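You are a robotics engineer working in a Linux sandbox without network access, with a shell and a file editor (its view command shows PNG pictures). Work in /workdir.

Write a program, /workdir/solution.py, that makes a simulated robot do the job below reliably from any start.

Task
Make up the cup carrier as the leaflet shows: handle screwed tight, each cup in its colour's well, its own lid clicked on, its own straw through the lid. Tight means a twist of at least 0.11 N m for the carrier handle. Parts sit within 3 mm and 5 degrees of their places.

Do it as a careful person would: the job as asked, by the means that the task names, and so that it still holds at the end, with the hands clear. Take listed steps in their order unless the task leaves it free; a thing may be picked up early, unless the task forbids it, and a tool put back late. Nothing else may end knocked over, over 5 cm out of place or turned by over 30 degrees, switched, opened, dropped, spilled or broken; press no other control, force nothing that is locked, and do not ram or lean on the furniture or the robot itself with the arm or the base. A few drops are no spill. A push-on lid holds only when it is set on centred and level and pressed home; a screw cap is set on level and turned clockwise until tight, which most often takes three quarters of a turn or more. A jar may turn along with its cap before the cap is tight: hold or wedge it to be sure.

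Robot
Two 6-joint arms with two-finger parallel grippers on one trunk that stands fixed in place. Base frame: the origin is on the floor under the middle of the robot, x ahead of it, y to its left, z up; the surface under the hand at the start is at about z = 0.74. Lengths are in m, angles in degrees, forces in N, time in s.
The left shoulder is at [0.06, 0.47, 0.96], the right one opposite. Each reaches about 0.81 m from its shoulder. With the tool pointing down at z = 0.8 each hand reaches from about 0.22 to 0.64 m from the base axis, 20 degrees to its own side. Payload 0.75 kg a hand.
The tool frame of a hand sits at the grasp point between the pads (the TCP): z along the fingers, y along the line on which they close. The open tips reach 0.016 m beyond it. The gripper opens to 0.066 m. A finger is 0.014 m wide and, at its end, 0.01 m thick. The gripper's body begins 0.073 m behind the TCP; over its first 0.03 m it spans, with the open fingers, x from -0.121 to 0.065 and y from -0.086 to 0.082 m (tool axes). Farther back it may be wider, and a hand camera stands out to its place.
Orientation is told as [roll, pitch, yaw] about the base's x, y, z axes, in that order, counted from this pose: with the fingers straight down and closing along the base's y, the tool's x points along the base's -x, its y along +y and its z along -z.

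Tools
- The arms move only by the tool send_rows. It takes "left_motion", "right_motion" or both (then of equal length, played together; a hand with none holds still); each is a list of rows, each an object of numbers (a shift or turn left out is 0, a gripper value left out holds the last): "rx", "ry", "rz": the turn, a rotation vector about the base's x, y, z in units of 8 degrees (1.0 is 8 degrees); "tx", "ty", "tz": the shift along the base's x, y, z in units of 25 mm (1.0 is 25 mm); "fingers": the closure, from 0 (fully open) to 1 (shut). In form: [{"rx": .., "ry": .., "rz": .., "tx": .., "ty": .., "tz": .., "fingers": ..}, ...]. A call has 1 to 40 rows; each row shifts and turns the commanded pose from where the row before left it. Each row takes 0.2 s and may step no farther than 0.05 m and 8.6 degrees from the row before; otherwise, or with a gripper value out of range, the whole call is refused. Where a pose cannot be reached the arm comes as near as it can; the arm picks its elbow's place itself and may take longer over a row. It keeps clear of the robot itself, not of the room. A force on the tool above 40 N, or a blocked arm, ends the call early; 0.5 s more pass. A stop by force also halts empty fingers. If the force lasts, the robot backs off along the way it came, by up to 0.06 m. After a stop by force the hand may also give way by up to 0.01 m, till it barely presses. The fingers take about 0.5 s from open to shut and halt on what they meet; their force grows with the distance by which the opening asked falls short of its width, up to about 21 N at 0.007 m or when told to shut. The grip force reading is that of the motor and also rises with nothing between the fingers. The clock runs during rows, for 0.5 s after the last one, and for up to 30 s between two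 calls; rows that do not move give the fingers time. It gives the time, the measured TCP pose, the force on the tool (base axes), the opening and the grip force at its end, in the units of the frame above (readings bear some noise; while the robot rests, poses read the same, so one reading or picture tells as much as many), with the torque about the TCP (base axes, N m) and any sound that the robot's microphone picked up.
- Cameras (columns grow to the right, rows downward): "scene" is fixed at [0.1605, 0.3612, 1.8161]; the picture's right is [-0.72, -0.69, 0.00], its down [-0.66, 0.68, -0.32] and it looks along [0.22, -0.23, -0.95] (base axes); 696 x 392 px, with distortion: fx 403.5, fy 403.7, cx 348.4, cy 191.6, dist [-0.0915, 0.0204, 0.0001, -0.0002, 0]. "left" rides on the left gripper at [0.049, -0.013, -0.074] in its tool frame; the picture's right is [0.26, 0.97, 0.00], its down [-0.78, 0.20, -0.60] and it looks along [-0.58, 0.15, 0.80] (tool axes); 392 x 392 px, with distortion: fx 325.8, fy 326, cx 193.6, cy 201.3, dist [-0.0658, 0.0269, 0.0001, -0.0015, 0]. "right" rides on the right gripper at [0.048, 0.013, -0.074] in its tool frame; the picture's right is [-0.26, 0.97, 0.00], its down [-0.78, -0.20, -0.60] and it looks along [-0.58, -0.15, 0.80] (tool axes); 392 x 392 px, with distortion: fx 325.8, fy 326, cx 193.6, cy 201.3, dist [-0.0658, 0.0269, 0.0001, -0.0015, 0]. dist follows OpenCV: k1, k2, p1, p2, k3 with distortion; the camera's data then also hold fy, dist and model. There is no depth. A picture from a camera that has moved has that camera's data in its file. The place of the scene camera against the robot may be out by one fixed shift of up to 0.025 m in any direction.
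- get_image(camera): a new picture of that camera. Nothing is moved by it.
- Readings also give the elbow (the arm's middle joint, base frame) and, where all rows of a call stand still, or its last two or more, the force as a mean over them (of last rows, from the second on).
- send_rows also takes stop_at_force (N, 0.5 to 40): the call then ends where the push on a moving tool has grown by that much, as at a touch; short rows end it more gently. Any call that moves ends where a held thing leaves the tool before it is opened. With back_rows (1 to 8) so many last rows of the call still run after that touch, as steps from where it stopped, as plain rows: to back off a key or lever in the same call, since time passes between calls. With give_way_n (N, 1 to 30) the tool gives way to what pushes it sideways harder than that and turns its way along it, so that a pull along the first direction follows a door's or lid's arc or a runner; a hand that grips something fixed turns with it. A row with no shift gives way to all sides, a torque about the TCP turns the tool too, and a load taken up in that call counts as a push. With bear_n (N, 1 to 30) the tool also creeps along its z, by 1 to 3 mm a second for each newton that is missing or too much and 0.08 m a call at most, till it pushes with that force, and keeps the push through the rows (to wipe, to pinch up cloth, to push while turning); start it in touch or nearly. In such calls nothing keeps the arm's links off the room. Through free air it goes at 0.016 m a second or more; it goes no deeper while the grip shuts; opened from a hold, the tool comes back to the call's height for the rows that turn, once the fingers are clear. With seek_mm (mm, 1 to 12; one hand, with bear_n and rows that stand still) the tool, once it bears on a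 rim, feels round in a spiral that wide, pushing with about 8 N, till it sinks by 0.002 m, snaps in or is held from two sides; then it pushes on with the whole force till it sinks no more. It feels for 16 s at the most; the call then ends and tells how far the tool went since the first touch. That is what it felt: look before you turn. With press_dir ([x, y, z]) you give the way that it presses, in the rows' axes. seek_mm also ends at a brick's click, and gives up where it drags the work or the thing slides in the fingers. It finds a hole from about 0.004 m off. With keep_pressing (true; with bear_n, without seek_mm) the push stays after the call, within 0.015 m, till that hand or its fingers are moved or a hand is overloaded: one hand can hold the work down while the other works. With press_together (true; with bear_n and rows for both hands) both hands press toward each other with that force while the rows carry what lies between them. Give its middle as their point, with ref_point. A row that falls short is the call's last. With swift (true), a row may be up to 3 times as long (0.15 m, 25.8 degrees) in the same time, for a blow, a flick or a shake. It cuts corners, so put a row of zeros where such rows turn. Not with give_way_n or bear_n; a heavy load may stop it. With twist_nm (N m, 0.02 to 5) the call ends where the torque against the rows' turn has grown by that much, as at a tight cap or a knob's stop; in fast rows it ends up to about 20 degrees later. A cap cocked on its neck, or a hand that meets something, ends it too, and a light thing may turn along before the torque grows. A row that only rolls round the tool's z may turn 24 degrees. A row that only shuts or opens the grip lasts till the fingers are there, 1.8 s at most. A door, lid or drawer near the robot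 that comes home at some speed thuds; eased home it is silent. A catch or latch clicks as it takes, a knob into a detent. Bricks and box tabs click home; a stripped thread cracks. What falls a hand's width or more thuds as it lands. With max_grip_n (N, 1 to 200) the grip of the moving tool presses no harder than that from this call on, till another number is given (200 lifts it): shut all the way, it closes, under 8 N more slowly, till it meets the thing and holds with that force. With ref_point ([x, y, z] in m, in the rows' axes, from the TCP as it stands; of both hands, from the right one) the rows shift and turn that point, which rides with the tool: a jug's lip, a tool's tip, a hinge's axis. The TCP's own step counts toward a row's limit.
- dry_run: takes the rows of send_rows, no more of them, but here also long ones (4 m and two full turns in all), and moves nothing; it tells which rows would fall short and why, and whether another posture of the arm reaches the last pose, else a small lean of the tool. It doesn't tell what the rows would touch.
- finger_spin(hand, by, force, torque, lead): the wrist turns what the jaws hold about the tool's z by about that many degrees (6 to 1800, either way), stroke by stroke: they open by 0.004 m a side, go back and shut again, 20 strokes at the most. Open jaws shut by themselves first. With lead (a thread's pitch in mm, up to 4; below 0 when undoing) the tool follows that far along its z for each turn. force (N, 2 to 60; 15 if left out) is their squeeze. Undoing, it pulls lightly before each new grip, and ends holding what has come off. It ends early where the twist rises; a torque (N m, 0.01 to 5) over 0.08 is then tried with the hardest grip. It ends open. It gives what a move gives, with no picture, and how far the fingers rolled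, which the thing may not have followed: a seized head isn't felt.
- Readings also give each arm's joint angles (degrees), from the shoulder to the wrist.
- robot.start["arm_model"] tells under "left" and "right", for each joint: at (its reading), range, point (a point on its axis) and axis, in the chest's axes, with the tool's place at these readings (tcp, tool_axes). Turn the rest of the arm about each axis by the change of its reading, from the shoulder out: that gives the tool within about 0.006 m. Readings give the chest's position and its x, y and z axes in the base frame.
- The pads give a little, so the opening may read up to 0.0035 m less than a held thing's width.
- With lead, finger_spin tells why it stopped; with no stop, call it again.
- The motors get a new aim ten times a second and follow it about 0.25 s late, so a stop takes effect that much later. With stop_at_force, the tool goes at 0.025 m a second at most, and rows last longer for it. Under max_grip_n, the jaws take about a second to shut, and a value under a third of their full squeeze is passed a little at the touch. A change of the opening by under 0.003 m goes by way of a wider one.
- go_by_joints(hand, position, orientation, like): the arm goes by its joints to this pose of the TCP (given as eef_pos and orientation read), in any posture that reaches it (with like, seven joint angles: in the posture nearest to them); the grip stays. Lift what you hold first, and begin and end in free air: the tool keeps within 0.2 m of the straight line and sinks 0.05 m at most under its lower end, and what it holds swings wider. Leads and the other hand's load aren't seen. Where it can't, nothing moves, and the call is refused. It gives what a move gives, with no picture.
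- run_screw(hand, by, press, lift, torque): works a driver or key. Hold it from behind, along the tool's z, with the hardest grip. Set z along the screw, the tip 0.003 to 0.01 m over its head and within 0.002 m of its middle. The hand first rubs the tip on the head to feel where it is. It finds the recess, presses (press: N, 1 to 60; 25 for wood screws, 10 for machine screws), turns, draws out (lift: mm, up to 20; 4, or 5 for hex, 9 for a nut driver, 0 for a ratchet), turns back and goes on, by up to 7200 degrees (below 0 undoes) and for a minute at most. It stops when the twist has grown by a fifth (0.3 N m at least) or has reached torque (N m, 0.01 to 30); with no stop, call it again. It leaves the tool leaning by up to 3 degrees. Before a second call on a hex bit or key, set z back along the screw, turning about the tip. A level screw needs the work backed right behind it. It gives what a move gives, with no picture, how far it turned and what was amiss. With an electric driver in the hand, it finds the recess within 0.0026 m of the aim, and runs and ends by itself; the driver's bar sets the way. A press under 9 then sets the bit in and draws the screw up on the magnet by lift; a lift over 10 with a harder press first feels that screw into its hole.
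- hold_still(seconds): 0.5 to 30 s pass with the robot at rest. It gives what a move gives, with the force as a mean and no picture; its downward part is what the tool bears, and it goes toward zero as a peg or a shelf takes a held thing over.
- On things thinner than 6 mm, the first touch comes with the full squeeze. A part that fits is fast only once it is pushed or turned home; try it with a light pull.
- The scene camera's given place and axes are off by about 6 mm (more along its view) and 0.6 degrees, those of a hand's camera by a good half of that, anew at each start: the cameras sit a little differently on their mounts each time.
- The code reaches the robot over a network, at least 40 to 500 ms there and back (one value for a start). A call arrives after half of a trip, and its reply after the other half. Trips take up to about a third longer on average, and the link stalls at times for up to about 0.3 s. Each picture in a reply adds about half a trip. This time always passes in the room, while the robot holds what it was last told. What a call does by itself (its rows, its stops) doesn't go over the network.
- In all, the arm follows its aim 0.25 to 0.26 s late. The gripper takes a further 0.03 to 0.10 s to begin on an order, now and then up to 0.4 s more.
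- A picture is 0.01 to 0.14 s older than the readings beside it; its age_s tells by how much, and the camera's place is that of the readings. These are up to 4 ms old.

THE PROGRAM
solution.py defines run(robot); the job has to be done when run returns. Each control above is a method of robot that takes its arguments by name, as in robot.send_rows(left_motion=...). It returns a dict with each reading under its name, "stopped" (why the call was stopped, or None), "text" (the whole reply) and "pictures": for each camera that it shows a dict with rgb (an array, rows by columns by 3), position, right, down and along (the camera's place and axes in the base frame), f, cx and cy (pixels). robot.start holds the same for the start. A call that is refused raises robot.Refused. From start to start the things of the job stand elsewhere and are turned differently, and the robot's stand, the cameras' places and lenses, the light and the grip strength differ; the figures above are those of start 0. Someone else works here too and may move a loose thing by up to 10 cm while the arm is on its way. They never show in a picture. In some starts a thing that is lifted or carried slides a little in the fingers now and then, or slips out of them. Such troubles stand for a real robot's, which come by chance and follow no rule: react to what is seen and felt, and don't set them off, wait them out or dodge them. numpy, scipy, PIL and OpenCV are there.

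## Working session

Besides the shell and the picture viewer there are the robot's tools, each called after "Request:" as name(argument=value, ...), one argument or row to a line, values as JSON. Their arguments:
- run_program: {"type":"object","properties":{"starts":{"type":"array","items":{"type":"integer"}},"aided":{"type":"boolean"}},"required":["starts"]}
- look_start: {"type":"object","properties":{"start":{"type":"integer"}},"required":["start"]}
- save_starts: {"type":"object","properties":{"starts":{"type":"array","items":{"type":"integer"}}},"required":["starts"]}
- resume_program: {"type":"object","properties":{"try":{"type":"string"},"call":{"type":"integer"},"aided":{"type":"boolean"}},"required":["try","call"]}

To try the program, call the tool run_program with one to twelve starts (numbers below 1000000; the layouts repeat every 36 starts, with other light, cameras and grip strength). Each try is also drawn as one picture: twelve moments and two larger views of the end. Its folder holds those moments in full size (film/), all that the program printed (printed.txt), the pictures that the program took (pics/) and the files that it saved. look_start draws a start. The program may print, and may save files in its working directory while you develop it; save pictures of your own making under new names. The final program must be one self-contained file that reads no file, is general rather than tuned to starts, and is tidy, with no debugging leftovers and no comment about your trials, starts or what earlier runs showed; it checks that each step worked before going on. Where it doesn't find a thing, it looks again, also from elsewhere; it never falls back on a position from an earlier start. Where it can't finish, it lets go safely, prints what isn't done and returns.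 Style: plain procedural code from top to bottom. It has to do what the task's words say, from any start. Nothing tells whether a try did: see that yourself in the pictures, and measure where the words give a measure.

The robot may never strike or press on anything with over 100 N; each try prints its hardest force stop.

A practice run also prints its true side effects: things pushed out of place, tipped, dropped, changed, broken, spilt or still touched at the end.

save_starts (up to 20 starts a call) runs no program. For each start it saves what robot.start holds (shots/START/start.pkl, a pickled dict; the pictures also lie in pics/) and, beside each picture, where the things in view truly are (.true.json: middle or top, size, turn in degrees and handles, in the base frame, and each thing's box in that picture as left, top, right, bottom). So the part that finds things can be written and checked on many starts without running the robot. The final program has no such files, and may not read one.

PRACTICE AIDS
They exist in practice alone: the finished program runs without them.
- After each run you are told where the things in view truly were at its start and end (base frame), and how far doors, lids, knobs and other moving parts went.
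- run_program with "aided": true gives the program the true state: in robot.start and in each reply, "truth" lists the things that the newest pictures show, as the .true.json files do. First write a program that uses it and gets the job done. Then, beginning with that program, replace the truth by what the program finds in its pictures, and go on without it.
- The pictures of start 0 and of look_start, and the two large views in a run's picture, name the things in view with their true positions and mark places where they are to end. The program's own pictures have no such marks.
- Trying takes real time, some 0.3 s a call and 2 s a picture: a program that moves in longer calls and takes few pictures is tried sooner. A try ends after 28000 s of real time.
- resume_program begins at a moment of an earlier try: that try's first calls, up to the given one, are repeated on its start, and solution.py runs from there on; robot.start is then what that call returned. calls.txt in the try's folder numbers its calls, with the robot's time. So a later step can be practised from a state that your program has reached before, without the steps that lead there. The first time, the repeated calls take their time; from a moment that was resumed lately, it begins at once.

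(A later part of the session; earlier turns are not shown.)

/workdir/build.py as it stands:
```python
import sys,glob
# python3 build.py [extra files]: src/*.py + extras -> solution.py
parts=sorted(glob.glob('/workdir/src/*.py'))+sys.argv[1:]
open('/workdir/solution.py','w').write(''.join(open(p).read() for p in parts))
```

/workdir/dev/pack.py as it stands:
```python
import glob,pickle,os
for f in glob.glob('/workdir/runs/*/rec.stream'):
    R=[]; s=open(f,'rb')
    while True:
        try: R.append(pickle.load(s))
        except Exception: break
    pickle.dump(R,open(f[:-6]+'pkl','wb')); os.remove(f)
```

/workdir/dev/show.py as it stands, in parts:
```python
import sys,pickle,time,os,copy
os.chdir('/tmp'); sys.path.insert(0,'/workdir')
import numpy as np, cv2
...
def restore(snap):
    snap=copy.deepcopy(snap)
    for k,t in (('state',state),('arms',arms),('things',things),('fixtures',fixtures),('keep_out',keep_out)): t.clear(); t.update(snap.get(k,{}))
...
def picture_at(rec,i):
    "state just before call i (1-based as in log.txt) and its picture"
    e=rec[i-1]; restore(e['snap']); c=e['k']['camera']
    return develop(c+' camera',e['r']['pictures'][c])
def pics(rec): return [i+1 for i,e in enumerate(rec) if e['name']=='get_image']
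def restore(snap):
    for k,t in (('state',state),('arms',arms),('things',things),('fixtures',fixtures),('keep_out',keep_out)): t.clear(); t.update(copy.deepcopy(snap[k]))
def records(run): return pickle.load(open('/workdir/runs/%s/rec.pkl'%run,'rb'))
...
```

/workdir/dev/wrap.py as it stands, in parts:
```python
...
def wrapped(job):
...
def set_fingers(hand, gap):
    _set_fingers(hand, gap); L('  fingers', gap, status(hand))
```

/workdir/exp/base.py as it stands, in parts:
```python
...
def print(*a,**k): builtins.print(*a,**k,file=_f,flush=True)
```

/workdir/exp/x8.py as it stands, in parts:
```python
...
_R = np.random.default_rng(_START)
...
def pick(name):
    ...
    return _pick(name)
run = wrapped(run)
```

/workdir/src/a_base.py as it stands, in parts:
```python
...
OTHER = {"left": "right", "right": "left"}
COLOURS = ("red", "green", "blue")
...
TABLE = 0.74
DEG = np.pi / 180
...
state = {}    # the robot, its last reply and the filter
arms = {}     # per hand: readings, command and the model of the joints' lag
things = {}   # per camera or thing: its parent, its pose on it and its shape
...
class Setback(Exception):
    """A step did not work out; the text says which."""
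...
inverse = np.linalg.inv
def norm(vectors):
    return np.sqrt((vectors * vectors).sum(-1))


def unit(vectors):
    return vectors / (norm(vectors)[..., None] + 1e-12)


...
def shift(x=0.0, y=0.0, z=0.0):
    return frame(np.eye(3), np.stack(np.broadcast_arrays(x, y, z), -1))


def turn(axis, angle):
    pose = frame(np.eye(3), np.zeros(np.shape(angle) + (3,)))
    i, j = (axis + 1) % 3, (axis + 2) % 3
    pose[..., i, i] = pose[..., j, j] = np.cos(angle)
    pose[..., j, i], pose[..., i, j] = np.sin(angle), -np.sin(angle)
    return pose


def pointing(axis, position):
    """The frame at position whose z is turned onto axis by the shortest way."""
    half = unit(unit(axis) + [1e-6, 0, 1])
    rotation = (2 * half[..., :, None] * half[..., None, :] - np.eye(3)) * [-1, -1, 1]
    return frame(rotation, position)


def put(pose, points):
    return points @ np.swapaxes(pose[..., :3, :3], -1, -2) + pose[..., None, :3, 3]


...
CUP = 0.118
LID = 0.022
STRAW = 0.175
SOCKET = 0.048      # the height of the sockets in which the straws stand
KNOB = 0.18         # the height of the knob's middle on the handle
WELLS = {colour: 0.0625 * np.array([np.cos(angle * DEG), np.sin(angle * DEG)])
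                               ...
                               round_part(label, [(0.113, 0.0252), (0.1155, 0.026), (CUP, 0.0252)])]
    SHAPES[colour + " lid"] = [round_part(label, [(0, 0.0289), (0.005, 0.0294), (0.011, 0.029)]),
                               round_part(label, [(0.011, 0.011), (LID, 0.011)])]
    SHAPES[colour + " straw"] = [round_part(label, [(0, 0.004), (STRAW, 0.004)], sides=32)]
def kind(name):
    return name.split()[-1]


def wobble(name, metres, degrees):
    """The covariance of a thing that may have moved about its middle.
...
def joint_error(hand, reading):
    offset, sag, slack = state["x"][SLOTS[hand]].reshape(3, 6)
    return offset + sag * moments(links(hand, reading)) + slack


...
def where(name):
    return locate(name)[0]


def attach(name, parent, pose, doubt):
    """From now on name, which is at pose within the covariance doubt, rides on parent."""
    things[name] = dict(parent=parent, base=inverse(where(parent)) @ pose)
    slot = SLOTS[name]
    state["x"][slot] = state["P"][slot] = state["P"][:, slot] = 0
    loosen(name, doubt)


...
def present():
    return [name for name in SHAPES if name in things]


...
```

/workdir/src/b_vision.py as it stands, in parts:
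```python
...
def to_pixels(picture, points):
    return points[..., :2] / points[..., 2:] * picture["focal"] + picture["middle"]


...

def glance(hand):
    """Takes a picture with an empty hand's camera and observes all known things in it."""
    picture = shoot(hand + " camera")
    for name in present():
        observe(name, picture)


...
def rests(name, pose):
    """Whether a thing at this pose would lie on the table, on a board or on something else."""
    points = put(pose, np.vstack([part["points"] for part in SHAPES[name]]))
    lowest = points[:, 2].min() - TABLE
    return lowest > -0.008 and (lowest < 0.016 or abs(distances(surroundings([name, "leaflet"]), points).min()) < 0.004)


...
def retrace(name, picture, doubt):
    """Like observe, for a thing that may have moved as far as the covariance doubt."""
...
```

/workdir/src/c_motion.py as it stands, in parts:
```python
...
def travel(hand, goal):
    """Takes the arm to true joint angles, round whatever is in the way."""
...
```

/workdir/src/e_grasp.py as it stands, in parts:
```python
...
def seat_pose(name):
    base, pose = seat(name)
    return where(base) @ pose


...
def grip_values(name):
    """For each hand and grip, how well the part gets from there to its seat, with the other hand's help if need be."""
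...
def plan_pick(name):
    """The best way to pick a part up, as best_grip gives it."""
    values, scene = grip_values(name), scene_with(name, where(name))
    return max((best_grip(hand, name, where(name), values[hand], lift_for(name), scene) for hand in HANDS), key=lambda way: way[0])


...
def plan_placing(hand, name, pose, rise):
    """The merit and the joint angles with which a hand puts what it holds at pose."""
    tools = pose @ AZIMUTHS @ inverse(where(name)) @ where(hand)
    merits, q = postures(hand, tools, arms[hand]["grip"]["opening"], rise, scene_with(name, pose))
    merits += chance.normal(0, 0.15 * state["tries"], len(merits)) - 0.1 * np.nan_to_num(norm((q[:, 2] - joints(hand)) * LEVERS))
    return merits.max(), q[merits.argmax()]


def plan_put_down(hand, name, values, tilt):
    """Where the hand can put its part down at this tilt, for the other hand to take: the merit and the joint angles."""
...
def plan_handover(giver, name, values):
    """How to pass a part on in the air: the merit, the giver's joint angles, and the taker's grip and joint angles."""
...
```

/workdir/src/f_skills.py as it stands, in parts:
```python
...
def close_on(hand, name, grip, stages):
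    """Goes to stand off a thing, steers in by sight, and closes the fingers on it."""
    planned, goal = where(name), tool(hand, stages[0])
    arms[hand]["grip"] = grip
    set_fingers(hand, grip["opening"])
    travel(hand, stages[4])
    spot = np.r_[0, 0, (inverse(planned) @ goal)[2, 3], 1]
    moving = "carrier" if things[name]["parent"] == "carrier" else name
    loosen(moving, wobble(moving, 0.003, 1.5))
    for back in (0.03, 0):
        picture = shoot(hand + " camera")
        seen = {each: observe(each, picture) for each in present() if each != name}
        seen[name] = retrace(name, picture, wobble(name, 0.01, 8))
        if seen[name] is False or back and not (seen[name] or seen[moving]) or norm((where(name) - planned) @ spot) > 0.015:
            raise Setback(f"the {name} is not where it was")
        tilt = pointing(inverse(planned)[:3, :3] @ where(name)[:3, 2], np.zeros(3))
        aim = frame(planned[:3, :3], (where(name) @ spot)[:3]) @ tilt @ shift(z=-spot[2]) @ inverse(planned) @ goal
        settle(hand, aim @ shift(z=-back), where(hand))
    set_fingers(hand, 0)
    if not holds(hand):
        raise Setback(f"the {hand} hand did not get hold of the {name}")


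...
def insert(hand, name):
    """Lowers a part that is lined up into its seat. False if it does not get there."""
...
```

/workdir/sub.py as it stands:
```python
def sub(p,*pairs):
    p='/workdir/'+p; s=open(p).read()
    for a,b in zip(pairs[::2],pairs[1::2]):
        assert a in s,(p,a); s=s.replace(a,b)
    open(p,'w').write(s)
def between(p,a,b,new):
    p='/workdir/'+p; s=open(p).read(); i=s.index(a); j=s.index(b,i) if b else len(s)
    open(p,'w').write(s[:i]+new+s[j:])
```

```bash
cd /workdir; cat > /tmp/e1.py <<'E'
import sys; sys.path.insert(0,'/workdir')
from sub import *
sub('src/b_vision.py','''def glance(hand):''','''def ring_contrast(picture, pose, radius, z):
    """How much the brightness changes across a ring round the axis of pose."""
    angles = np.arange(36) * 10 * DEG
    rings = np.array([np.c_[r * np.cos(angles), r * np.sin(angles), z + 0 * angles] for r in radius + np.linspace(-0.002, 0.002, 5)])
    pixels = to_pixels(picture, put(inverse(picture["pose"]) @ pose, rings)).astype(np.float32)
    brightness = cv2.remap(picture["rgb"].max(2), pixels, None, cv2.INTER_LINEAR)
    return np.median(np.ptp(brightness, axis=0) / (brightness.mean(0) + 5))


def wrong_way_up(name, picture):
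    """Whether a close picture shows a lid's groove where its boss should be, or the reverse; its outline does not tell."""
    facing = unit((inverse(where(name)) @ picture["pose"])[:3, 3])[2]
    face = where(name) if facing > 0 else where(name) @ TURNED_OVER
    groove, boss = ring_contrast(picture, face, 0.0255, LID_PLATE), ring_contrast(picture, face, 0.0075, LID)
    return abs(facing) > 0.5 and (groove - boss) * np.sign(facing) > 0.15


def glance(hand):''',
'''    return lowest > -0.008 and (lowest < 0.016 or''','''    highest = 0.024 if kind(name) == "lid" else 0.016    # a lid may stand on its boss
    return lowest > -0.008 and (lowest < highest or''')
sub('src/a_base.py','''LID = 0.022
''','''LID = 0.022
LID_PLATE = 0.011   # the lid's height without its boss
TURNED_OVER = shift(z=LID_PLATE) @ turn(0, np.pi)
''','(0.011, 0.029)]),','(LID_PLATE, 0.029)]),','[(0.011, 0.011), (LID, 0.011)]','[(LID_PLATE, 0.011), (LID, 0.011)]')
sub('src/f_skills.py','''        tilt = pointing(inverse(planned)''','''        if kind(name) == "lid" and things[name]["parent"] is None and wrong_way_up(name, picture):
            attach(name, None, where(name) @ TURNED_OVER, wobble(name, 0.002, 2))
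            raise Setback(f"the {name} lies the other way up")
        tilt = pointing(inverse(planned)''')
sub('exp/x8.py','run = wrapped(run)','''_survey = survey
def survey(pictures):
    _survey(pictures)
    if 2000 <= _START < 3000:
        n = max((c + ' lid' for c in COLOURS), key=lambda n: plan_pick(n)[0]); at = where(n)[:3, 3]
        pick(n); hand = things[n]['parent']; best = (-np.inf, None)
        for _ in range(300):
            z = _R.uniform(0.05, 0.14)
            m, st = plan_placing(hand, n, shift(*at[:2], TABLE + z) @ turn(2, _R.uniform(0, 7)) @ turn(1, _R.uniform(130, 180) * DEG), 0.02)
            if m - 30 * z > best[0]: best = (m - 30 * z, st)
        L('== INJECT flip', n, best[0])
        travel(hand, best[1][0]); set_fingers(hand, 0.05); set_fingers(hand, 0)
        state['spot'] = at
        raise Setback('flipped')
run = wrapped(run)''')
E
python3 /tmp/e1.py; python3 build.py; cd dev; cat > t50.py <<'E'
from show import *
for run in sys.argv[1:]:
    rec=records(run)
    for i in pics(rec):
        e=rec[i-1]
        if e['k']['camera']=='scene' or not any('lid' in n for n in e['snap']['things']): continue
        restore(e['snap']); cam=where(e['k']['camera']+' camera')
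        for n in present():
            if kind(n)!='lid' or things[n]['parent'] is not None: continue
            if norm(cam[:3,3]-where(n)[:3,3])>0.22: continue
            pic=picture_at(rec,i)
            if not retrace(n,pic,wobble(n,.01,8)): continue
            a=wrong_way_up(n,pic); attach(n,None,where(n)@TURNED_OVER,wobble(n,.002,2))
            print(i,int(a),int(wrong_way_up(n,pic)),end=' | ')
    print()
E
python3 t50.py 029_start1014 029_start74 029_start1003 028_start68
cat > t51.py <<'E'
from show import *
rec=records('029_start1014'); restore(rec[-1]['snap']); n='red lid'; state['tries']=0
attach(n,None,where(n)@TURNED_OVER,wobble(n,.002,2))
m,hand,grip,st=plan_pick(n); print(m,hand,grip and grip['width'],grip and grip['tool'][2,2])
arms[hand]['reading']=st[2]-joint_error(hand,st[2]); arms[hand]['grip']=grip
attach(n,hand,shift(z=.03)@where(n),wobble(n,.002,2))
v=grip_values(n)[OTHER[hand]]
print(plan_placing(hand,n,seat_pose(n),.025)[0], plan_put_down(hand,n,v,0)[0]); r=plan_handover(hand,n,v); print(r[0],r[2])
E
python3 t51.py
```

```text
399 0 1 | 401 0 1 | 452 0 1 | 454 0 1 | 494 0 1 | 496 0 1 | 521 0 1 | 523 0 1 | 547 1 0 | 549 1 0 | 568 1 0 | 572 1 0 | 592 1 0 | 594 1 0 | 614 1 0 | 616 1 0 | 636 1 0 | 638 1 0 | 658 1 0 | 660 1 0 | 679 1 0 | 682 1 0 | 702 1 0 | 704 1 0 | 
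250 0 0 | 358 0 1 | 360 0 1 | 384 0 1 | 387 0 1 | 412 0 1 | 414 0 1 | 438 0 1 | 440 0 1 | 
405 0 1 | 407 0 1 | 444 0 1 | 446 0 1 | 470 0 1 | 472 0 1 | 
424 0 0 | 424 0 1 | 426 0 1 | 468 0 1 | 471 0 1 | 498 0 1 | 500 0 1 | 
-4.140214970189454 left 0.059 1.0
-inf -inf
3.918082442381711 {'tool': array([[-0.866,  0.   ,  0.5  , -0.003],
       [ 0.   ,  1.   ,  0.   ,  0.   ],
       [-0.5  ,  0.   , -0.866,  0.031],
       [ 0.   ,  0.   ,  0.   ,  1.   ]]), 'width': 0.022, 'opening': 0.048, 'handicap': 0.4}
```

```bash
cd /workdir; python3 build.py dev/wrap.py exp/x8.py; python3 -c "import ast;ast.parse(open('solution.py').read())"; pgrep -fa "top.log" | head -2
```

```text
(no output)
```

Request:
run_program(
  starts=[72,73,75,76,77,79,80,81,82,84,87,2032],
  aided=true,
)

```text
start 72: the program ran to its end; ended at 1478 s after 554 calls; force stops 0; side effects: none; picture: runs/030_start72/film.png
truly, at the start (base frame, m): cup carrier middle [0.381, 0.134, 0.763], turned -100.0 degrees; juice cup middle [0.411, 0.566, 0.799], turned 2.0 degrees; cup straw middle [0.435, -0.13, 0.835], turned -90.0 degrees; juice cup middle [0.402, 0.413, 0.807], turned -179.0 degrees; cup straw middle [0.525, -0.065, 0.835], turned -90.0 degrees; juice cup middle [0.584, 0.463, 0.807], turned -105.0 degrees; cup straw middle [0.435, -0.06, 0.835], turned -90.0 degrees; carrier handle middle [0.597, -0.181, 0.84], turned 1.0 degrees; cup lid middle [0.32, 0.324, 0.759], turned 33.0 degrees; cup lid middle [0.45, -0.285, 0.755], turned 115.0 degrees; cup lid middle [0.334, -0.248, 0.759], turned -80.0 degrees; lid board middle [0.425, -0.135, 0.764], turned -90.0 degrees
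truly, at the end (base frame, m): cup carrier middle [0.383, 0.135, 0.763], turned 160.0 degrees; juice cup middle [0.444, 0.147, 0.813], turned 21.0 degrees; cup straw middle [0.444, 0.147, 0.845], turned -162.0 degrees; juice cup middle [0.345, 0.183, 0.813], turned 5.0 degrees; cup straw middle [0.345, 0.182, 0.845], turned -130.0 degrees; juice cup middle [0.361, 0.077, 0.813], turned 35.0 degrees; cup straw middle [0.362, 0.077, 0.846], turned -40.0 degrees; carrier handle middle [0.383, 0.135, 0.854], turned -74.0 degrees; cup lid middle [0.444, 0.147, 0.876], turned -99.0 degrees; cup lid middle [0.345, 0.183, 0.876], turned 27.0 degrees; cup lid middle [0.361, 0.077, 0.876], turned 160.0 degrees; cup board middle [0.425, 0.395, 0.744], turned -90.0 degrees
Setback: the green lid is not where it was
The carrier is made up.

start 73: the program ran to its end; ended at 1532 s after 595 calls; force stops 0; side effects: none; picture: runs/030_start73/film.png
truly, at the start (base frame, m): cup carrier middle [0.436, -0.014, 0.763], turned -85.0 degrees; juice cup middle [0.496, 0.298, 0.807], turned -11.0 degrees; cup straw middle [0.485, -0.28, 0.835], turned -90.0 degrees; juice cup middle [0.486, 0.161, 0.807], turned 28.0 degrees; cup straw middle [0.575, -0.215, 0.835], turned -90.0 degrees; juice cup middle [0.587, 0.428, 0.777], turned -174.0 degrees; cup straw middle [0.485, -0.21, 0.835], turned -90.0 degrees; carrier handle middle [0.538, -0.203, 0.848], turned -21.0 degrees; cup lid middle [0.332, 0.256, 0.759], turned -124.0 degrees; cup lid middle [0.425, -0.397, 0.759], turned 83.0 degrees; cup lid middle [0.507, -0.331, 0.759], turned -92.0 degrees; cup board middle [0.482, 0.24, 0.744], turned -92.0 degrees; lid board middle [0.475, -0.285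, 0.764], turned -90.0 degrees; carrier leaflet middle [0.768, -0.016, 0.873], turned -89.0 degrees
truly, at the end (base frame, m): cup carrier middle [0.418, -0.012, 0.763], turned -89.0 degrees; juice cup middle [0.387, 0.042, 0.813], turned 110.0 degrees; cup straw middle [0.387, 0.041, 0.846], turned 180.0 degrees; juice cup middle [0.387, -0.065, 0.813], turned 106.0 degrees; cup straw middle [0.388, -0.066, 0.846], turned -65.0 degrees; juice cup middle [0.48, -0.012, 0.813], turned 50.0 degrees; cup straw middle [0.48, -0.011, 0.845], turned -96.0 degrees; carrier handle middle [0.418, -0.012, 0.854], turned -9.0 degrees; cup lid middle [0.387, 0.042, 0.876], turned 9.0 degrees; cup lid middle [0.387, -0.065, 0.876], turned -13.0 degrees; cup lid middle [0.48, -0.012, 0.876], turned -62.0 degrees; lid board middle [0.475, -0.285, 0.764], turned -90.0 degrees; scrap tray middle [0.535, 0.561, 0.755], turned -90.0 degrees
The carrier is made up.

start 75: the program ran to its end; ended at 1347 s after 464 calls; force stops 0; side effects: none; picture: runs/030_start75/film.png
truly, at the start (base frame, m): cup carrier middle [0.363, 0.138, 0.763], turned 81.0 degrees; juice cup middle [0.53, 0.338, 0.807], turned -89.0 degrees; cup straw middle [0.431, -0.129, 0.835], turned -91.0 degrees; juice cup middle [0.499, 0.463, 0.807], turned -79.0 degrees; cup straw middle [0.521, -0.065, 0.835], turned -91.0 degrees; juice cup middle [0.407, 0.466, 0.807], turned 160.0 degrees; cup straw middle [0.431, -0.059, 0.835], turned -91.0 degrees; carrier handle middle [0.523, 0.171, 0.84], turned 88.0 degrees; cup lid middle [0.284, 0.474, 0.759], turned -102.0 degrees; cup lid middle [0.417, -0.227, 0.759], turned -60.0 degrees; cup lid middle [0.307, -0.057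, 0.759], turned 71.0 degrees; lid board middle [0.421, -0.134, 0.764], turned -91.0 degrees; cup board middle [0.43, 0.392, 0.744], turned -89.0 degrees; carrier leaflet middle [0.708, 0.133, 0.873], turned -90.0 degrees
truly, at the end (base frame, m): cup carrier middle [0.373, 0.146, 0.763], turned -91.0 degrees; juice cup middle [0.343, 0.199, 0.813], turned -112.0 degrees; cup straw middle [0.344, 0.198, 0.846], turned -174.0 degrees; juice cup middle [0.341, 0.092, 0.813], turned 142.0 degrees; cup straw middle [0.341, 0.092, 0.845], turned -86.0 degrees; juice cup middle [0.435, 0.144, 0.813], turned -162.0 degrees; cup straw middle [0.435, 0.144, 0.845], turned -168.0 degrees; carrier handle middle [0.373, 0.146, 0.854], turned -144.0 degrees; cup lid middle [0.343, 0.199, 0.876], turned -41.0 degrees; cup lid middle [0.341, 0.092, 0.876], turned -113.0 degrees; cup lid middle [0.435, 0.144, 0.876], turned -75.0 degrees; cup board middle [0.43, 0.392, 0.744], turned -89.0 degrees
The carrier is made up.

start 76: the program ran to its end; ended at 1457 s after 555 calls; force stops 0; side effects: none; picture: runs/030_start76/film.png
truly, at the start (base frame, m): cup carrier middle [0.414, 0.11, 0.763], turned -89.0 degrees; juice cup middle [0.525, 0.302, 0.807], turned 139.0 degrees; cup straw middle [0.435, -0.13, 0.835], turned -90.0 degrees; juice cup middle [0.632, 0.378, 0.799], turned 122.0 degrees; cup straw middle [0.525, -0.065, 0.835], turned -90.0 degrees; juice cup middle [0.38, 0.33, 0.807], turned -108.0 degrees; cup straw middle [0.435, -0.06, 0.835], turned -90.0 degrees; carrier handle middle [0.566, -0.057, 0.848], turned -83.0 degrees; cup lid middle [0.347, 0.474, 0.759], turned 81.0 degrees; cup lid middle [0.375, -0.123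, 0.759], turned -13.0 degrees; cup lid middle [0.407, -0.263, 0.757], turned 96.0 degrees; lid board middle [0.425, -0.135, 0.764], turned -90.0 degrees; cup board middle [0.425, 0.395, 0.744], turned -90.0 degrees; carrier leaflet middle [0.707, 0.11, 0.873], turned -92.0 degrees
truly, at the end (base frame, m): cup carrier middle [0.417, 0.113, 0.763], turned -64.0 degrees; juice cup middle [0.365, 0.148, 0.813], turned -152.0 degrees; cup straw middle [0.366, 0.149, 0.846], turned 115.0 degrees; juice cup middle [0.414, 0.051, 0.813], turned -60.0 degrees; cup straw middle [0.413, 0.052, 0.845], turned -85.0 degrees; juice cup middle [0.472, 0.141, 0.813], turned -43.0 degrees; cup straw middle [0.471, 0.14, 0.846], turned -158.0 degrees; carrier handle middle [0.417, 0.113, 0.854], turned -58.0 degrees; cup lid middle [0.365, 0.148, 0.876], turned 145.0 degrees; cup lid middle [0.414, 0.051, 0.876], turned 80.0 degrees; cup lid middle [0.472, 0.141, 0.876], turned 74.0 degrees; cup board middle [0.425, 0.395, 0.744], turned -90.0 degrees
The carrier is made up.

start 77: the program ran to its end; ended at 1596 s after 580 calls; force stops 0; side effects: none; picture: runs/030_start77/film.png
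truly, at the start (base frame, m): cup carrier middle [0.486, 0.134, 0.763], turned 116.0 degrees; juice cup middle [0.604, 0.589, 0.778], turned 1.0 degrees; cup straw middle [0.485, -0.13, 0.835], turned -90.0 degrees; juice cup middle [0.43, 0.419, 0.807], turned 90.0 degrees; cup straw middle [0.575, -0.065, 0.835], turned -90.0 degrees; juice cup middle [0.428, 0.337, 0.807], turned -71.0 degrees; cup straw middle [0.485, -0.06, 0.835], turned -90.0 degrees; carrier handle middle [0.541, -0.093, 0.848], turned -93.0 degrees; cup lid middle [0.538, 0.41, 0.759], turned -173.0 degrees; cup lid middle [0.328, -0.279, 0.755], turned 125.0 degrees; cup lid middle [0.425, -0.11, 0.759], turned 35.0 degrees; cup board middle [0.449, 0.403, 0.744], turned -89.0 degrees
truly, at the end (base frame, m): cup carrier middle [0.494, 0.139, 0.763], turned -101.0 degrees; juice cup middle [0.475, 0.198, 0.813], turned -176.0 degrees; cup straw middle [0.476, 0.198, 0.846], turned -36.0 degrees; juice cup middle [0.453, 0.091, 0.813], turned 13.0 degrees; cup straw middle [0.453, 0.091, 0.845], turned -84.0 degrees; juice cup middle [0.556, 0.127, 0.813], turned -23.0 degrees; carrier handle middle [0.494, 0.139, 0.854], turned 107.0 degrees; cup lid middle [0.475, 0.198, 0.876], turned -16.0 degrees; cup lid middle [0.453, 0.091, 0.876], turned -79.0 degrees; cup lid middle [0.556, 0.127, 0.876], turned -154.0 degrees; cup board middle [0.449, 0.403, 0.744], turned -89.0 degrees
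The carrier is made up.

start 79: the program ran to its end; ended at 1454 s after 486 calls; force stops 0; side effects: none; picture: runs/030_start79/film.png
truly, at the start (base frame, m): cup carrier middle [0.374, 0.08, 0.763], turned -104.0 degrees; juice cup middle [0.56, 0.346, 0.799], turned -153.0 degrees; cup straw middle [0.384, -0.179, 0.835], turned -91.0 degrees; juice cup middle [0.436, 0.476, 0.807], turned -52.0 degrees; cup straw middle [0.475, -0.115, 0.835], turned -91.0 degrees; juice cup middle [0.337, 0.473, 0.807], turned 174.0 degrees; cup straw middle [0.385, -0.109, 0.835], turned -91.0 degrees; carrier handle middle [0.478, -0.349, 0.84], turned -87.0 degrees; cup lid middle [0.35, 0.323, 0.759], turned -67.0 degrees; cup lid middle [0.385, -0.245, 0.759], turned 170.0 degrees; cup lid middle [0.284, -0.212, 0.759], turned 38.0 degrees; lid board middle [0.374, -0.184, 0.764], turned -91.0 degrees
truly, at the end (base frame, m): cup carrier middle [0.379, 0.082, 0.763], turned 126.0 degrees; juice cup middle [0.436, 0.058, 0.813], turned 47.0 degrees; cup straw middle [0.437, 0.058, 0.846], turned -120.0 degrees; juice cup middle [0.371, 0.143, 0.813], turned 55.0 degrees; cup straw middle [0.372, 0.143, 0.845], turned -127.0 degrees; juice cup middle [0.329, 0.045, 0.813], turned -31.0 degrees; cup straw middle [0.328, 0.043, 0.846], turned -93.0 degrees; carrier handle middle [0.379, 0.082, 0.854], turned 59.0 degrees; cup lid middle [0.436, 0.058, 0.876], turned 107.0 degrees; cup lid middle [0.371, 0.143, 0.876], turned -16.0 degrees; cup lid middle [0.329, 0.045, 0.876], turned -125.0 degrees; cup board middle [0.362, 0.378, 0.744], turned -96.0 degrees; scrap tray middle [0.435, 0.66, 0.755], turned -90.0 degrees
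The carrier is made up.

start 80: the program ran to its end; ended at 939 s after 263 calls; force stops 1, the hardest at 40 N; side effects: none; picture: runs/030_start80/film.png
truly, at the start (base frame, m): cup carrier middle [0.429, 0.066, 0.763], turned -86.0 degrees; juice cup middle [0.425, 0.264, 0.807], turned 12.0 degrees; cup straw middle [0.485, -0.18, 0.835], turned -90.0 degrees; juice cup middle [0.542, 0.531, 0.777], turned -167.0 degrees; cup straw middle [0.575, -0.115, 0.835], turned -90.0 degrees; juice cup middle [0.578, 0.34, 0.807], turned 166.0 degrees; cup straw middle [0.485, -0.11, 0.835], turned -90.0 degrees; carrier handle middle [0.587, -0.19, 0.848], turned 82.0 degrees; cup lid middle [0.402, 0.386, 0.759], turned 95.0 degrees; cup lid middle [0.407, -0.309, 0.758], turned 77.0 degrees; cup lid middle [0.317, -0.3, 0.756], turned -14.0 degrees
truly, at the end (base frame, m): cup carrier middle [0.424, 0.053, 0.763], turned -87.0 degrees; juice cup middle [0.425, 0.264, 0.807], turned 12.0 degrees; cup straw middle [0.497, -0.169, 0.835], turned -87.0 degrees; juice cup middle [0.542, 0.531, 0.777], turned -167.0 degrees; cup straw middle [0.583, -0.099, 0.835], turned -88.0 degrees; juice cup middle [0.578, 0.34, 0.807], turned 166.0 degrees; cup straw middle [0.493, -0.099, 0.835], turned -87.0 degrees; carrier handle middle [0.494, -0.143, 0.761], turned 71.0 degrees; cup lid middle [0.402, 0.386, 0.759], turned 95.0 degrees; cup lid middle [0.42, -0.309, 0.757], turned 67.0 degrees; cup lid middle [0.321, -0.302, 0.755], turned -22.0 degrees; cup board middle [0.476, 0.343, 0.744], turned -89.0 degrees
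Setback: the handle is not where it should be
Setback: the handle is not where it should be
Setback: the handle is not where it was
Setback: the right arm was stopped: stopped in row 7 (right hand): the force on the tool passed its limit at 40 N (the readings are from after the stop); the commanded pose is now the measured one
Setback: the right hand did not get hold of the handle
Setback: the right arm was stopped: stopped in row 4 (right hand): the held thing left the tool; the commanded pose is now the measured one
Setback: no hand can take the handle to its place
Setback: no hand can take the handle to its place
Not done: handle, red cup, green cup, blue cup, red lid, green lid, blue lid, red straw, green straw, blue straw

start 81: the program ran to its end; ended at 1904 s after 671 calls; force stops 0; side effects: none; picture: runs/030_start81/film.png
truly, at the start (base frame, m): cup carrier middle [0.46, -0.02, 0.763], turned -90.0 degrees; juice cup middle [0.46, 0.426, 0.763], turned -159.0 degrees; cup straw middle [0.485, -0.28, 0.835], turned -90.0 degrees; juice cup middle [0.552, 0.16, 0.807], turned 155.0 degrees; cup straw middle [0.575, -0.215, 0.835], turned -90.0 degrees; juice cup middle [0.533, 0.288, 0.807], turned -34.0 degrees; cup straw middle [0.485, -0.21, 0.835], turned -90.0 degrees; carrier handle middle [0.63, -0.123, 0.84], turned -89.0 degrees; cup lid middle [0.399, 0.291, 0.759], turned -156.0 degrees; cup lid middle [0.42, -0.21, 0.759], turned -37.0 degrees; cup lid middle [0.327, -0.304, 0.759], turned 112.0 degrees; lid board middle [0.475, -0.285, 0.764], turned -90.0 degrees; cup board middle [0.475, 0.245, 0.744], turned -90.0 degrees; carrier leaflet middle [0.76, -0.02, 0.873], turned -90.0 degrees
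truly, at the end (base frame, m): cup carrier middle [0.456, -0.014, 0.763], turned -174.0 degrees; juice cup middle [0.506, 0.023, 0.813], turned -18.0 degrees; cup straw middle [0.505, 0.021, 0.846], turned 134.0 degrees; juice cup middle [0.398, 0.012, 0.813], turned 130.0 degrees; cup straw middle [0.398, 0.011, 0.845], turned -146.0 degrees; juice cup middle [0.462, -0.077, 0.813], turned 103.0 degrees; cup straw middle [0.462, -0.076, 0.846], turned -13.0 degrees; carrier handle middle [0.456, -0.014, 0.854], turned -151.0 degrees; cup lid middle [0.506, 0.023, 0.876], turned 174.0 degrees; cup lid middle [0.398, 0.012, 0.876], turned 58.0 degrees; cup lid middle [0.462, -0.077, 0.876], turned -43.0 degrees; lid board middle [0.475, -0.285, 0.764], turned -90.0 degrees; scrap tray middle [0.535, 0.561, 0.755], turned -90.0 degrees
The carrier is made up.

start 82: the program ran to its end; ended at 1422 s after 553 calls; force stops 0; side effects: none; picture: runs/030_start82/film.png
truly, at the start (base frame, m): cup carrier middle [0.529, 0.082, 0.763], turned -101.0 degrees; juice cup middle [0.582, 0.35, 0.807], turned -33.0 degrees; cup straw middle [0.535, -0.18, 0.835], turned -88.0 degrees; juice cup middle [0.472, 0.282, 0.807], turned -161.0 degrees; cup straw middle [0.622, -0.112, 0.835], turned -88.0 degrees; juice cup middle [0.572, 0.529, 0.777], turned -54.0 degrees; cup straw middle [0.532, -0.11, 0.835], turned -88.0 degrees; carrier handle middle [0.499, -0.273, 0.848], turned 131.0 degrees; cup lid middle [0.402, 0.388, 0.759], turned 115.0 degrees; cup lid middle [0.36, -0.171, 0.758], turned -6.0 degrees; cup lid middle [0.402, -0.293, 0.759], turned -103.0 degrees; cup board middle [0.506, 0.342, 0.744], turned -88.0 degrees
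truly, at the end (base frame, m): cup carrier middle [0.532, 0.081, 0.763], turned 2.0 degrees; juice cup middle [0.479, 0.049, 0.813], turned 9.0 degrees; cup straw middle [0.479, 0.05, 0.846], turned -98.0 degrees; juice cup middle [0.587, 0.052, 0.813], turned 73.0 degrees; cup straw middle [0.588, 0.052, 0.846], turned -71.0 degrees; juice cup middle [0.53, 0.143, 0.813], turned 87.0 degrees; cup straw middle [0.529, 0.142, 0.846], turned -137.0 degrees; carrier handle middle [0.532, 0.081, 0.854], turned 168.0 degrees; cup lid middle [0.479, 0.049, 0.876], turned -60.0 degrees; cup lid middle [0.587, 0.052, 0.876], turned -152.0 degrees; cup lid middle [0.53, 0.143, 0.876], turned 48.0 degrees; cup board middle [0.506, 0.342, 0.744], turned -88.0 degrees
The carrier is made up.

start 84: the program ran to its end; ended at 1453 s after 502 calls; force stops 0; side effects: none; picture: runs/030_start84/film.png
truly, at the start (base frame, m): cup carrier middle [0.429, 0.232, 0.763], turned -84.0 degrees; juice cup middle [0.759, 0.49, 0.799], turned -12.0 degrees; cup straw middle [0.49, -0.025, 0.835], turned -91.0 degrees; juice cup middle [0.536, 0.428, 0.807], turned 18.0 degrees; cup straw middle [0.581, 0.039, 0.835], turned -91.0 degrees; juice cup middle [0.578, 0.577, 0.807], turned -53.0 degrees; cup straw middle [0.491, 0.045, 0.835], turned -91.0 degrees; carrier handle middle [0.441, 0.079, 0.848], turned -98.0 degrees; cup lid middle [0.362, 0.406, 0.759], turned 26.0 degrees; cup lid middle [0.561, -0.165, 0.756], turned -51.0 degrees; cup lid middle [0.378, -0.175, 0.755], turned 151.0 degrees; lid board middle [0.48, -0.03, 0.764], turned -91.0 degrees
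truly, at the end (base frame, m): cup carrier middle [0.429, 0.239, 0.763], turned -102.0 degrees; juice cup middle [0.411, 0.298, 0.813], turned -102.0 degrees; cup straw middle [0.41, 0.299, 0.846], turned -168.0 degrees; juice cup middle [0.388, 0.194, 0.813], turned 70.0 degrees; cup straw middle [0.388, 0.195, 0.845], turned -56.0 degrees; juice cup middle [0.489, 0.226, 0.813], turned 95.0 degrees; cup straw middle [0.49, 0.227, 0.846], turned 167.0 degrees; carrier handle middle [0.429, 0.239, 0.854], turned -94.0 degrees; cup lid middle [0.411, 0.298, 0.876], turned 33.0 degrees; cup lid middle [0.388, 0.194, 0.876], turned 43.0 degrees; cup lid middle [0.489, 0.226, 0.876], turned -139.0 degrees; cup board middle [0.486, 0.485, 0.744], turned -90.0 degrees
The carrier is made up.

start 87: the program ran to its end; ended at 1707 s after 523 calls; force stops 0; side effects: carrier handle on the floor; picture: runs/030_start87/film.png
truly, at the start (base frame, m): cup carrier middle [0.444, 0.172, 0.763], turned -96.0 degrees; juice cup middle [0.491, 0.388, 0.807], turned -163.0 degrees; cup straw middle [0.434, -0.069, 0.835], turned -89.0 degrees; juice cup middle [0.462, 0.633, 0.778], turned -172.0 degrees; cup straw middle [0.523, -0.003, 0.835], turned -89.0 degrees; juice cup middle [0.711, 0.491, 0.799], turned 69.0 degrees; cup straw middle [0.433, 0.001, 0.835], turned -89.0 degrees; carrier handle middle [0.396, -0.036, 0.848], turned 7.0 degrees; cup lid middle [0.314, 0.418, 0.759], turned 11.0 degrees; cup lid middle [0.561, -0.213, 0.756], turned -120.0 degrees; cup lid middle [0.292, -0.208, 0.757], turned -29.0 degrees; lid board middle [0.425, -0.075, 0.764], turned -89.0 degrees
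truly, at the end (base frame, m): cup carrier middle [0.444, 0.172, 0.763], turned -96.0 degrees; juice cup middle [0.491, 0.388, 0.807], turned -163.0 degrees; cup straw middle [0.435, -0.07, 0.835], turned -89.0 degrees; juice cup middle [0.462, 0.633, 0.778], turned -172.0 degrees; juice cup middle [0.711, 0.491, 0.799], turned 69.0 degrees; cup lid middle [0.314, 0.418, 0.759], turned 11.0 degrees; cup lid middle [0.561, -0.213, 0.756], turned -121.0 degrees; cup lid middle [0.291, -0.208, 0.757], turned -29.0 degrees; cup board middle [0.408, 0.456, 0.744], turned -87.0 degrees
Setback: the handle is not where it should be
Setback: the handle is not where it should be
Setback: the handle is not where it was
Setback: the handle is not to be seen
Setback: the handle is not to be seen
Setback: the handle is not to be seen
Setback: the handle is not to be seen
Setback: the handle is not to be seen
Not done: handle, red cup, green cup, blue cup, red lid, green lid, blue lid, red straw, green straw, blue straw

start 2032: the program ran to its end; ended at 230 s after 74 calls; force stops 0; side effects: none; picture: runs/030_start2032/film.png
truly, at the start (base frame, m): cup carrier middle [0.447, -0.019, 0.763], turned -87.0 degrees; juice cup middle [0.485, 0.215, 0.807], turned 12.0 degrees; cup straw middle [0.486, -0.278, 0.835], turned -96.0 degrees; juice cup middle [0.704, 0.316, 0.799], turned 87.0 degrees; cup straw middle [0.583, -0.223, 0.835], turned -96.0 degrees; juice cup middle [0.619, 0.371, 0.799], turned -112.0 degrees; cup straw middle [0.494, -0.209, 0.835], turned -96.0 degrees; carrier handle middle [0.531, -0.253, 0.848], turned -80.0 degrees; cup lid middle [0.36, 0.329, 0.759], turned 54.0 degrees; cup lid middle [0.522, -0.4,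 0.759], turned -43.0 degrees; cup lid middle [0.596, -0.3, 0.759], turned 83.0 degrees; cup board middle [0.473, 0.248, 0.744], turned -97.0 degrees; lid board middle [0.476, -0.282, 0.764], turned -96.0 degrees; carrier leaflet middle [0.767, 0.007, 0.873], turned -89.0 degrees
truly, at the end (base frame, m): cup carrier middle [0.447, -0.019, 0.763], turned -87.0 degrees; juice cup middle [0.485, 0.215, 0.807], turned 12.0 degrees; cup straw middle [0.486, -0.278, 0.835], turned -96.0 degrees; juice cup middle [0.704, 0.316, 0.799], turned 87.0 degrees; cup straw middle [0.583, -0.223, 0.835], turned -96.0 degrees; juice cup middle [0.619, 0.371, 0.799], turned -112.0 degrees; cup straw middle [0.494, -0.209, 0.835], turned -96.0 degrees; carrier handle middle [0.531, -0.253, 0.848], turned -80.0 degrees; cup lid middle [0.411, 0.151, 0.759], turned 63.0 degrees; cup lid middle [0.522, -0.4, 0.759], turned -43.0 degrees; cup lid middle [0.596, -0.3, 0.759], turned 83.0 degrees; lid board middle [0.476, -0.282, 0.764], turned -96.0 degrees; scrap tray middle [0.535, 0.56, 0.755], turned -90.0 degrees
Setback: 'NoneType' object is not subscriptable
Setback: 'spot'
Setback: 'spot'
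Setback: 'spot'
Setback: 'spot'
Setback: 'spot'
Setback: 'spot'
Setback: 'spot'
Not done: handle, red cup, green cup, blue cup, red lid, green lid, blue lid, red straw, green straw, blue straw
```

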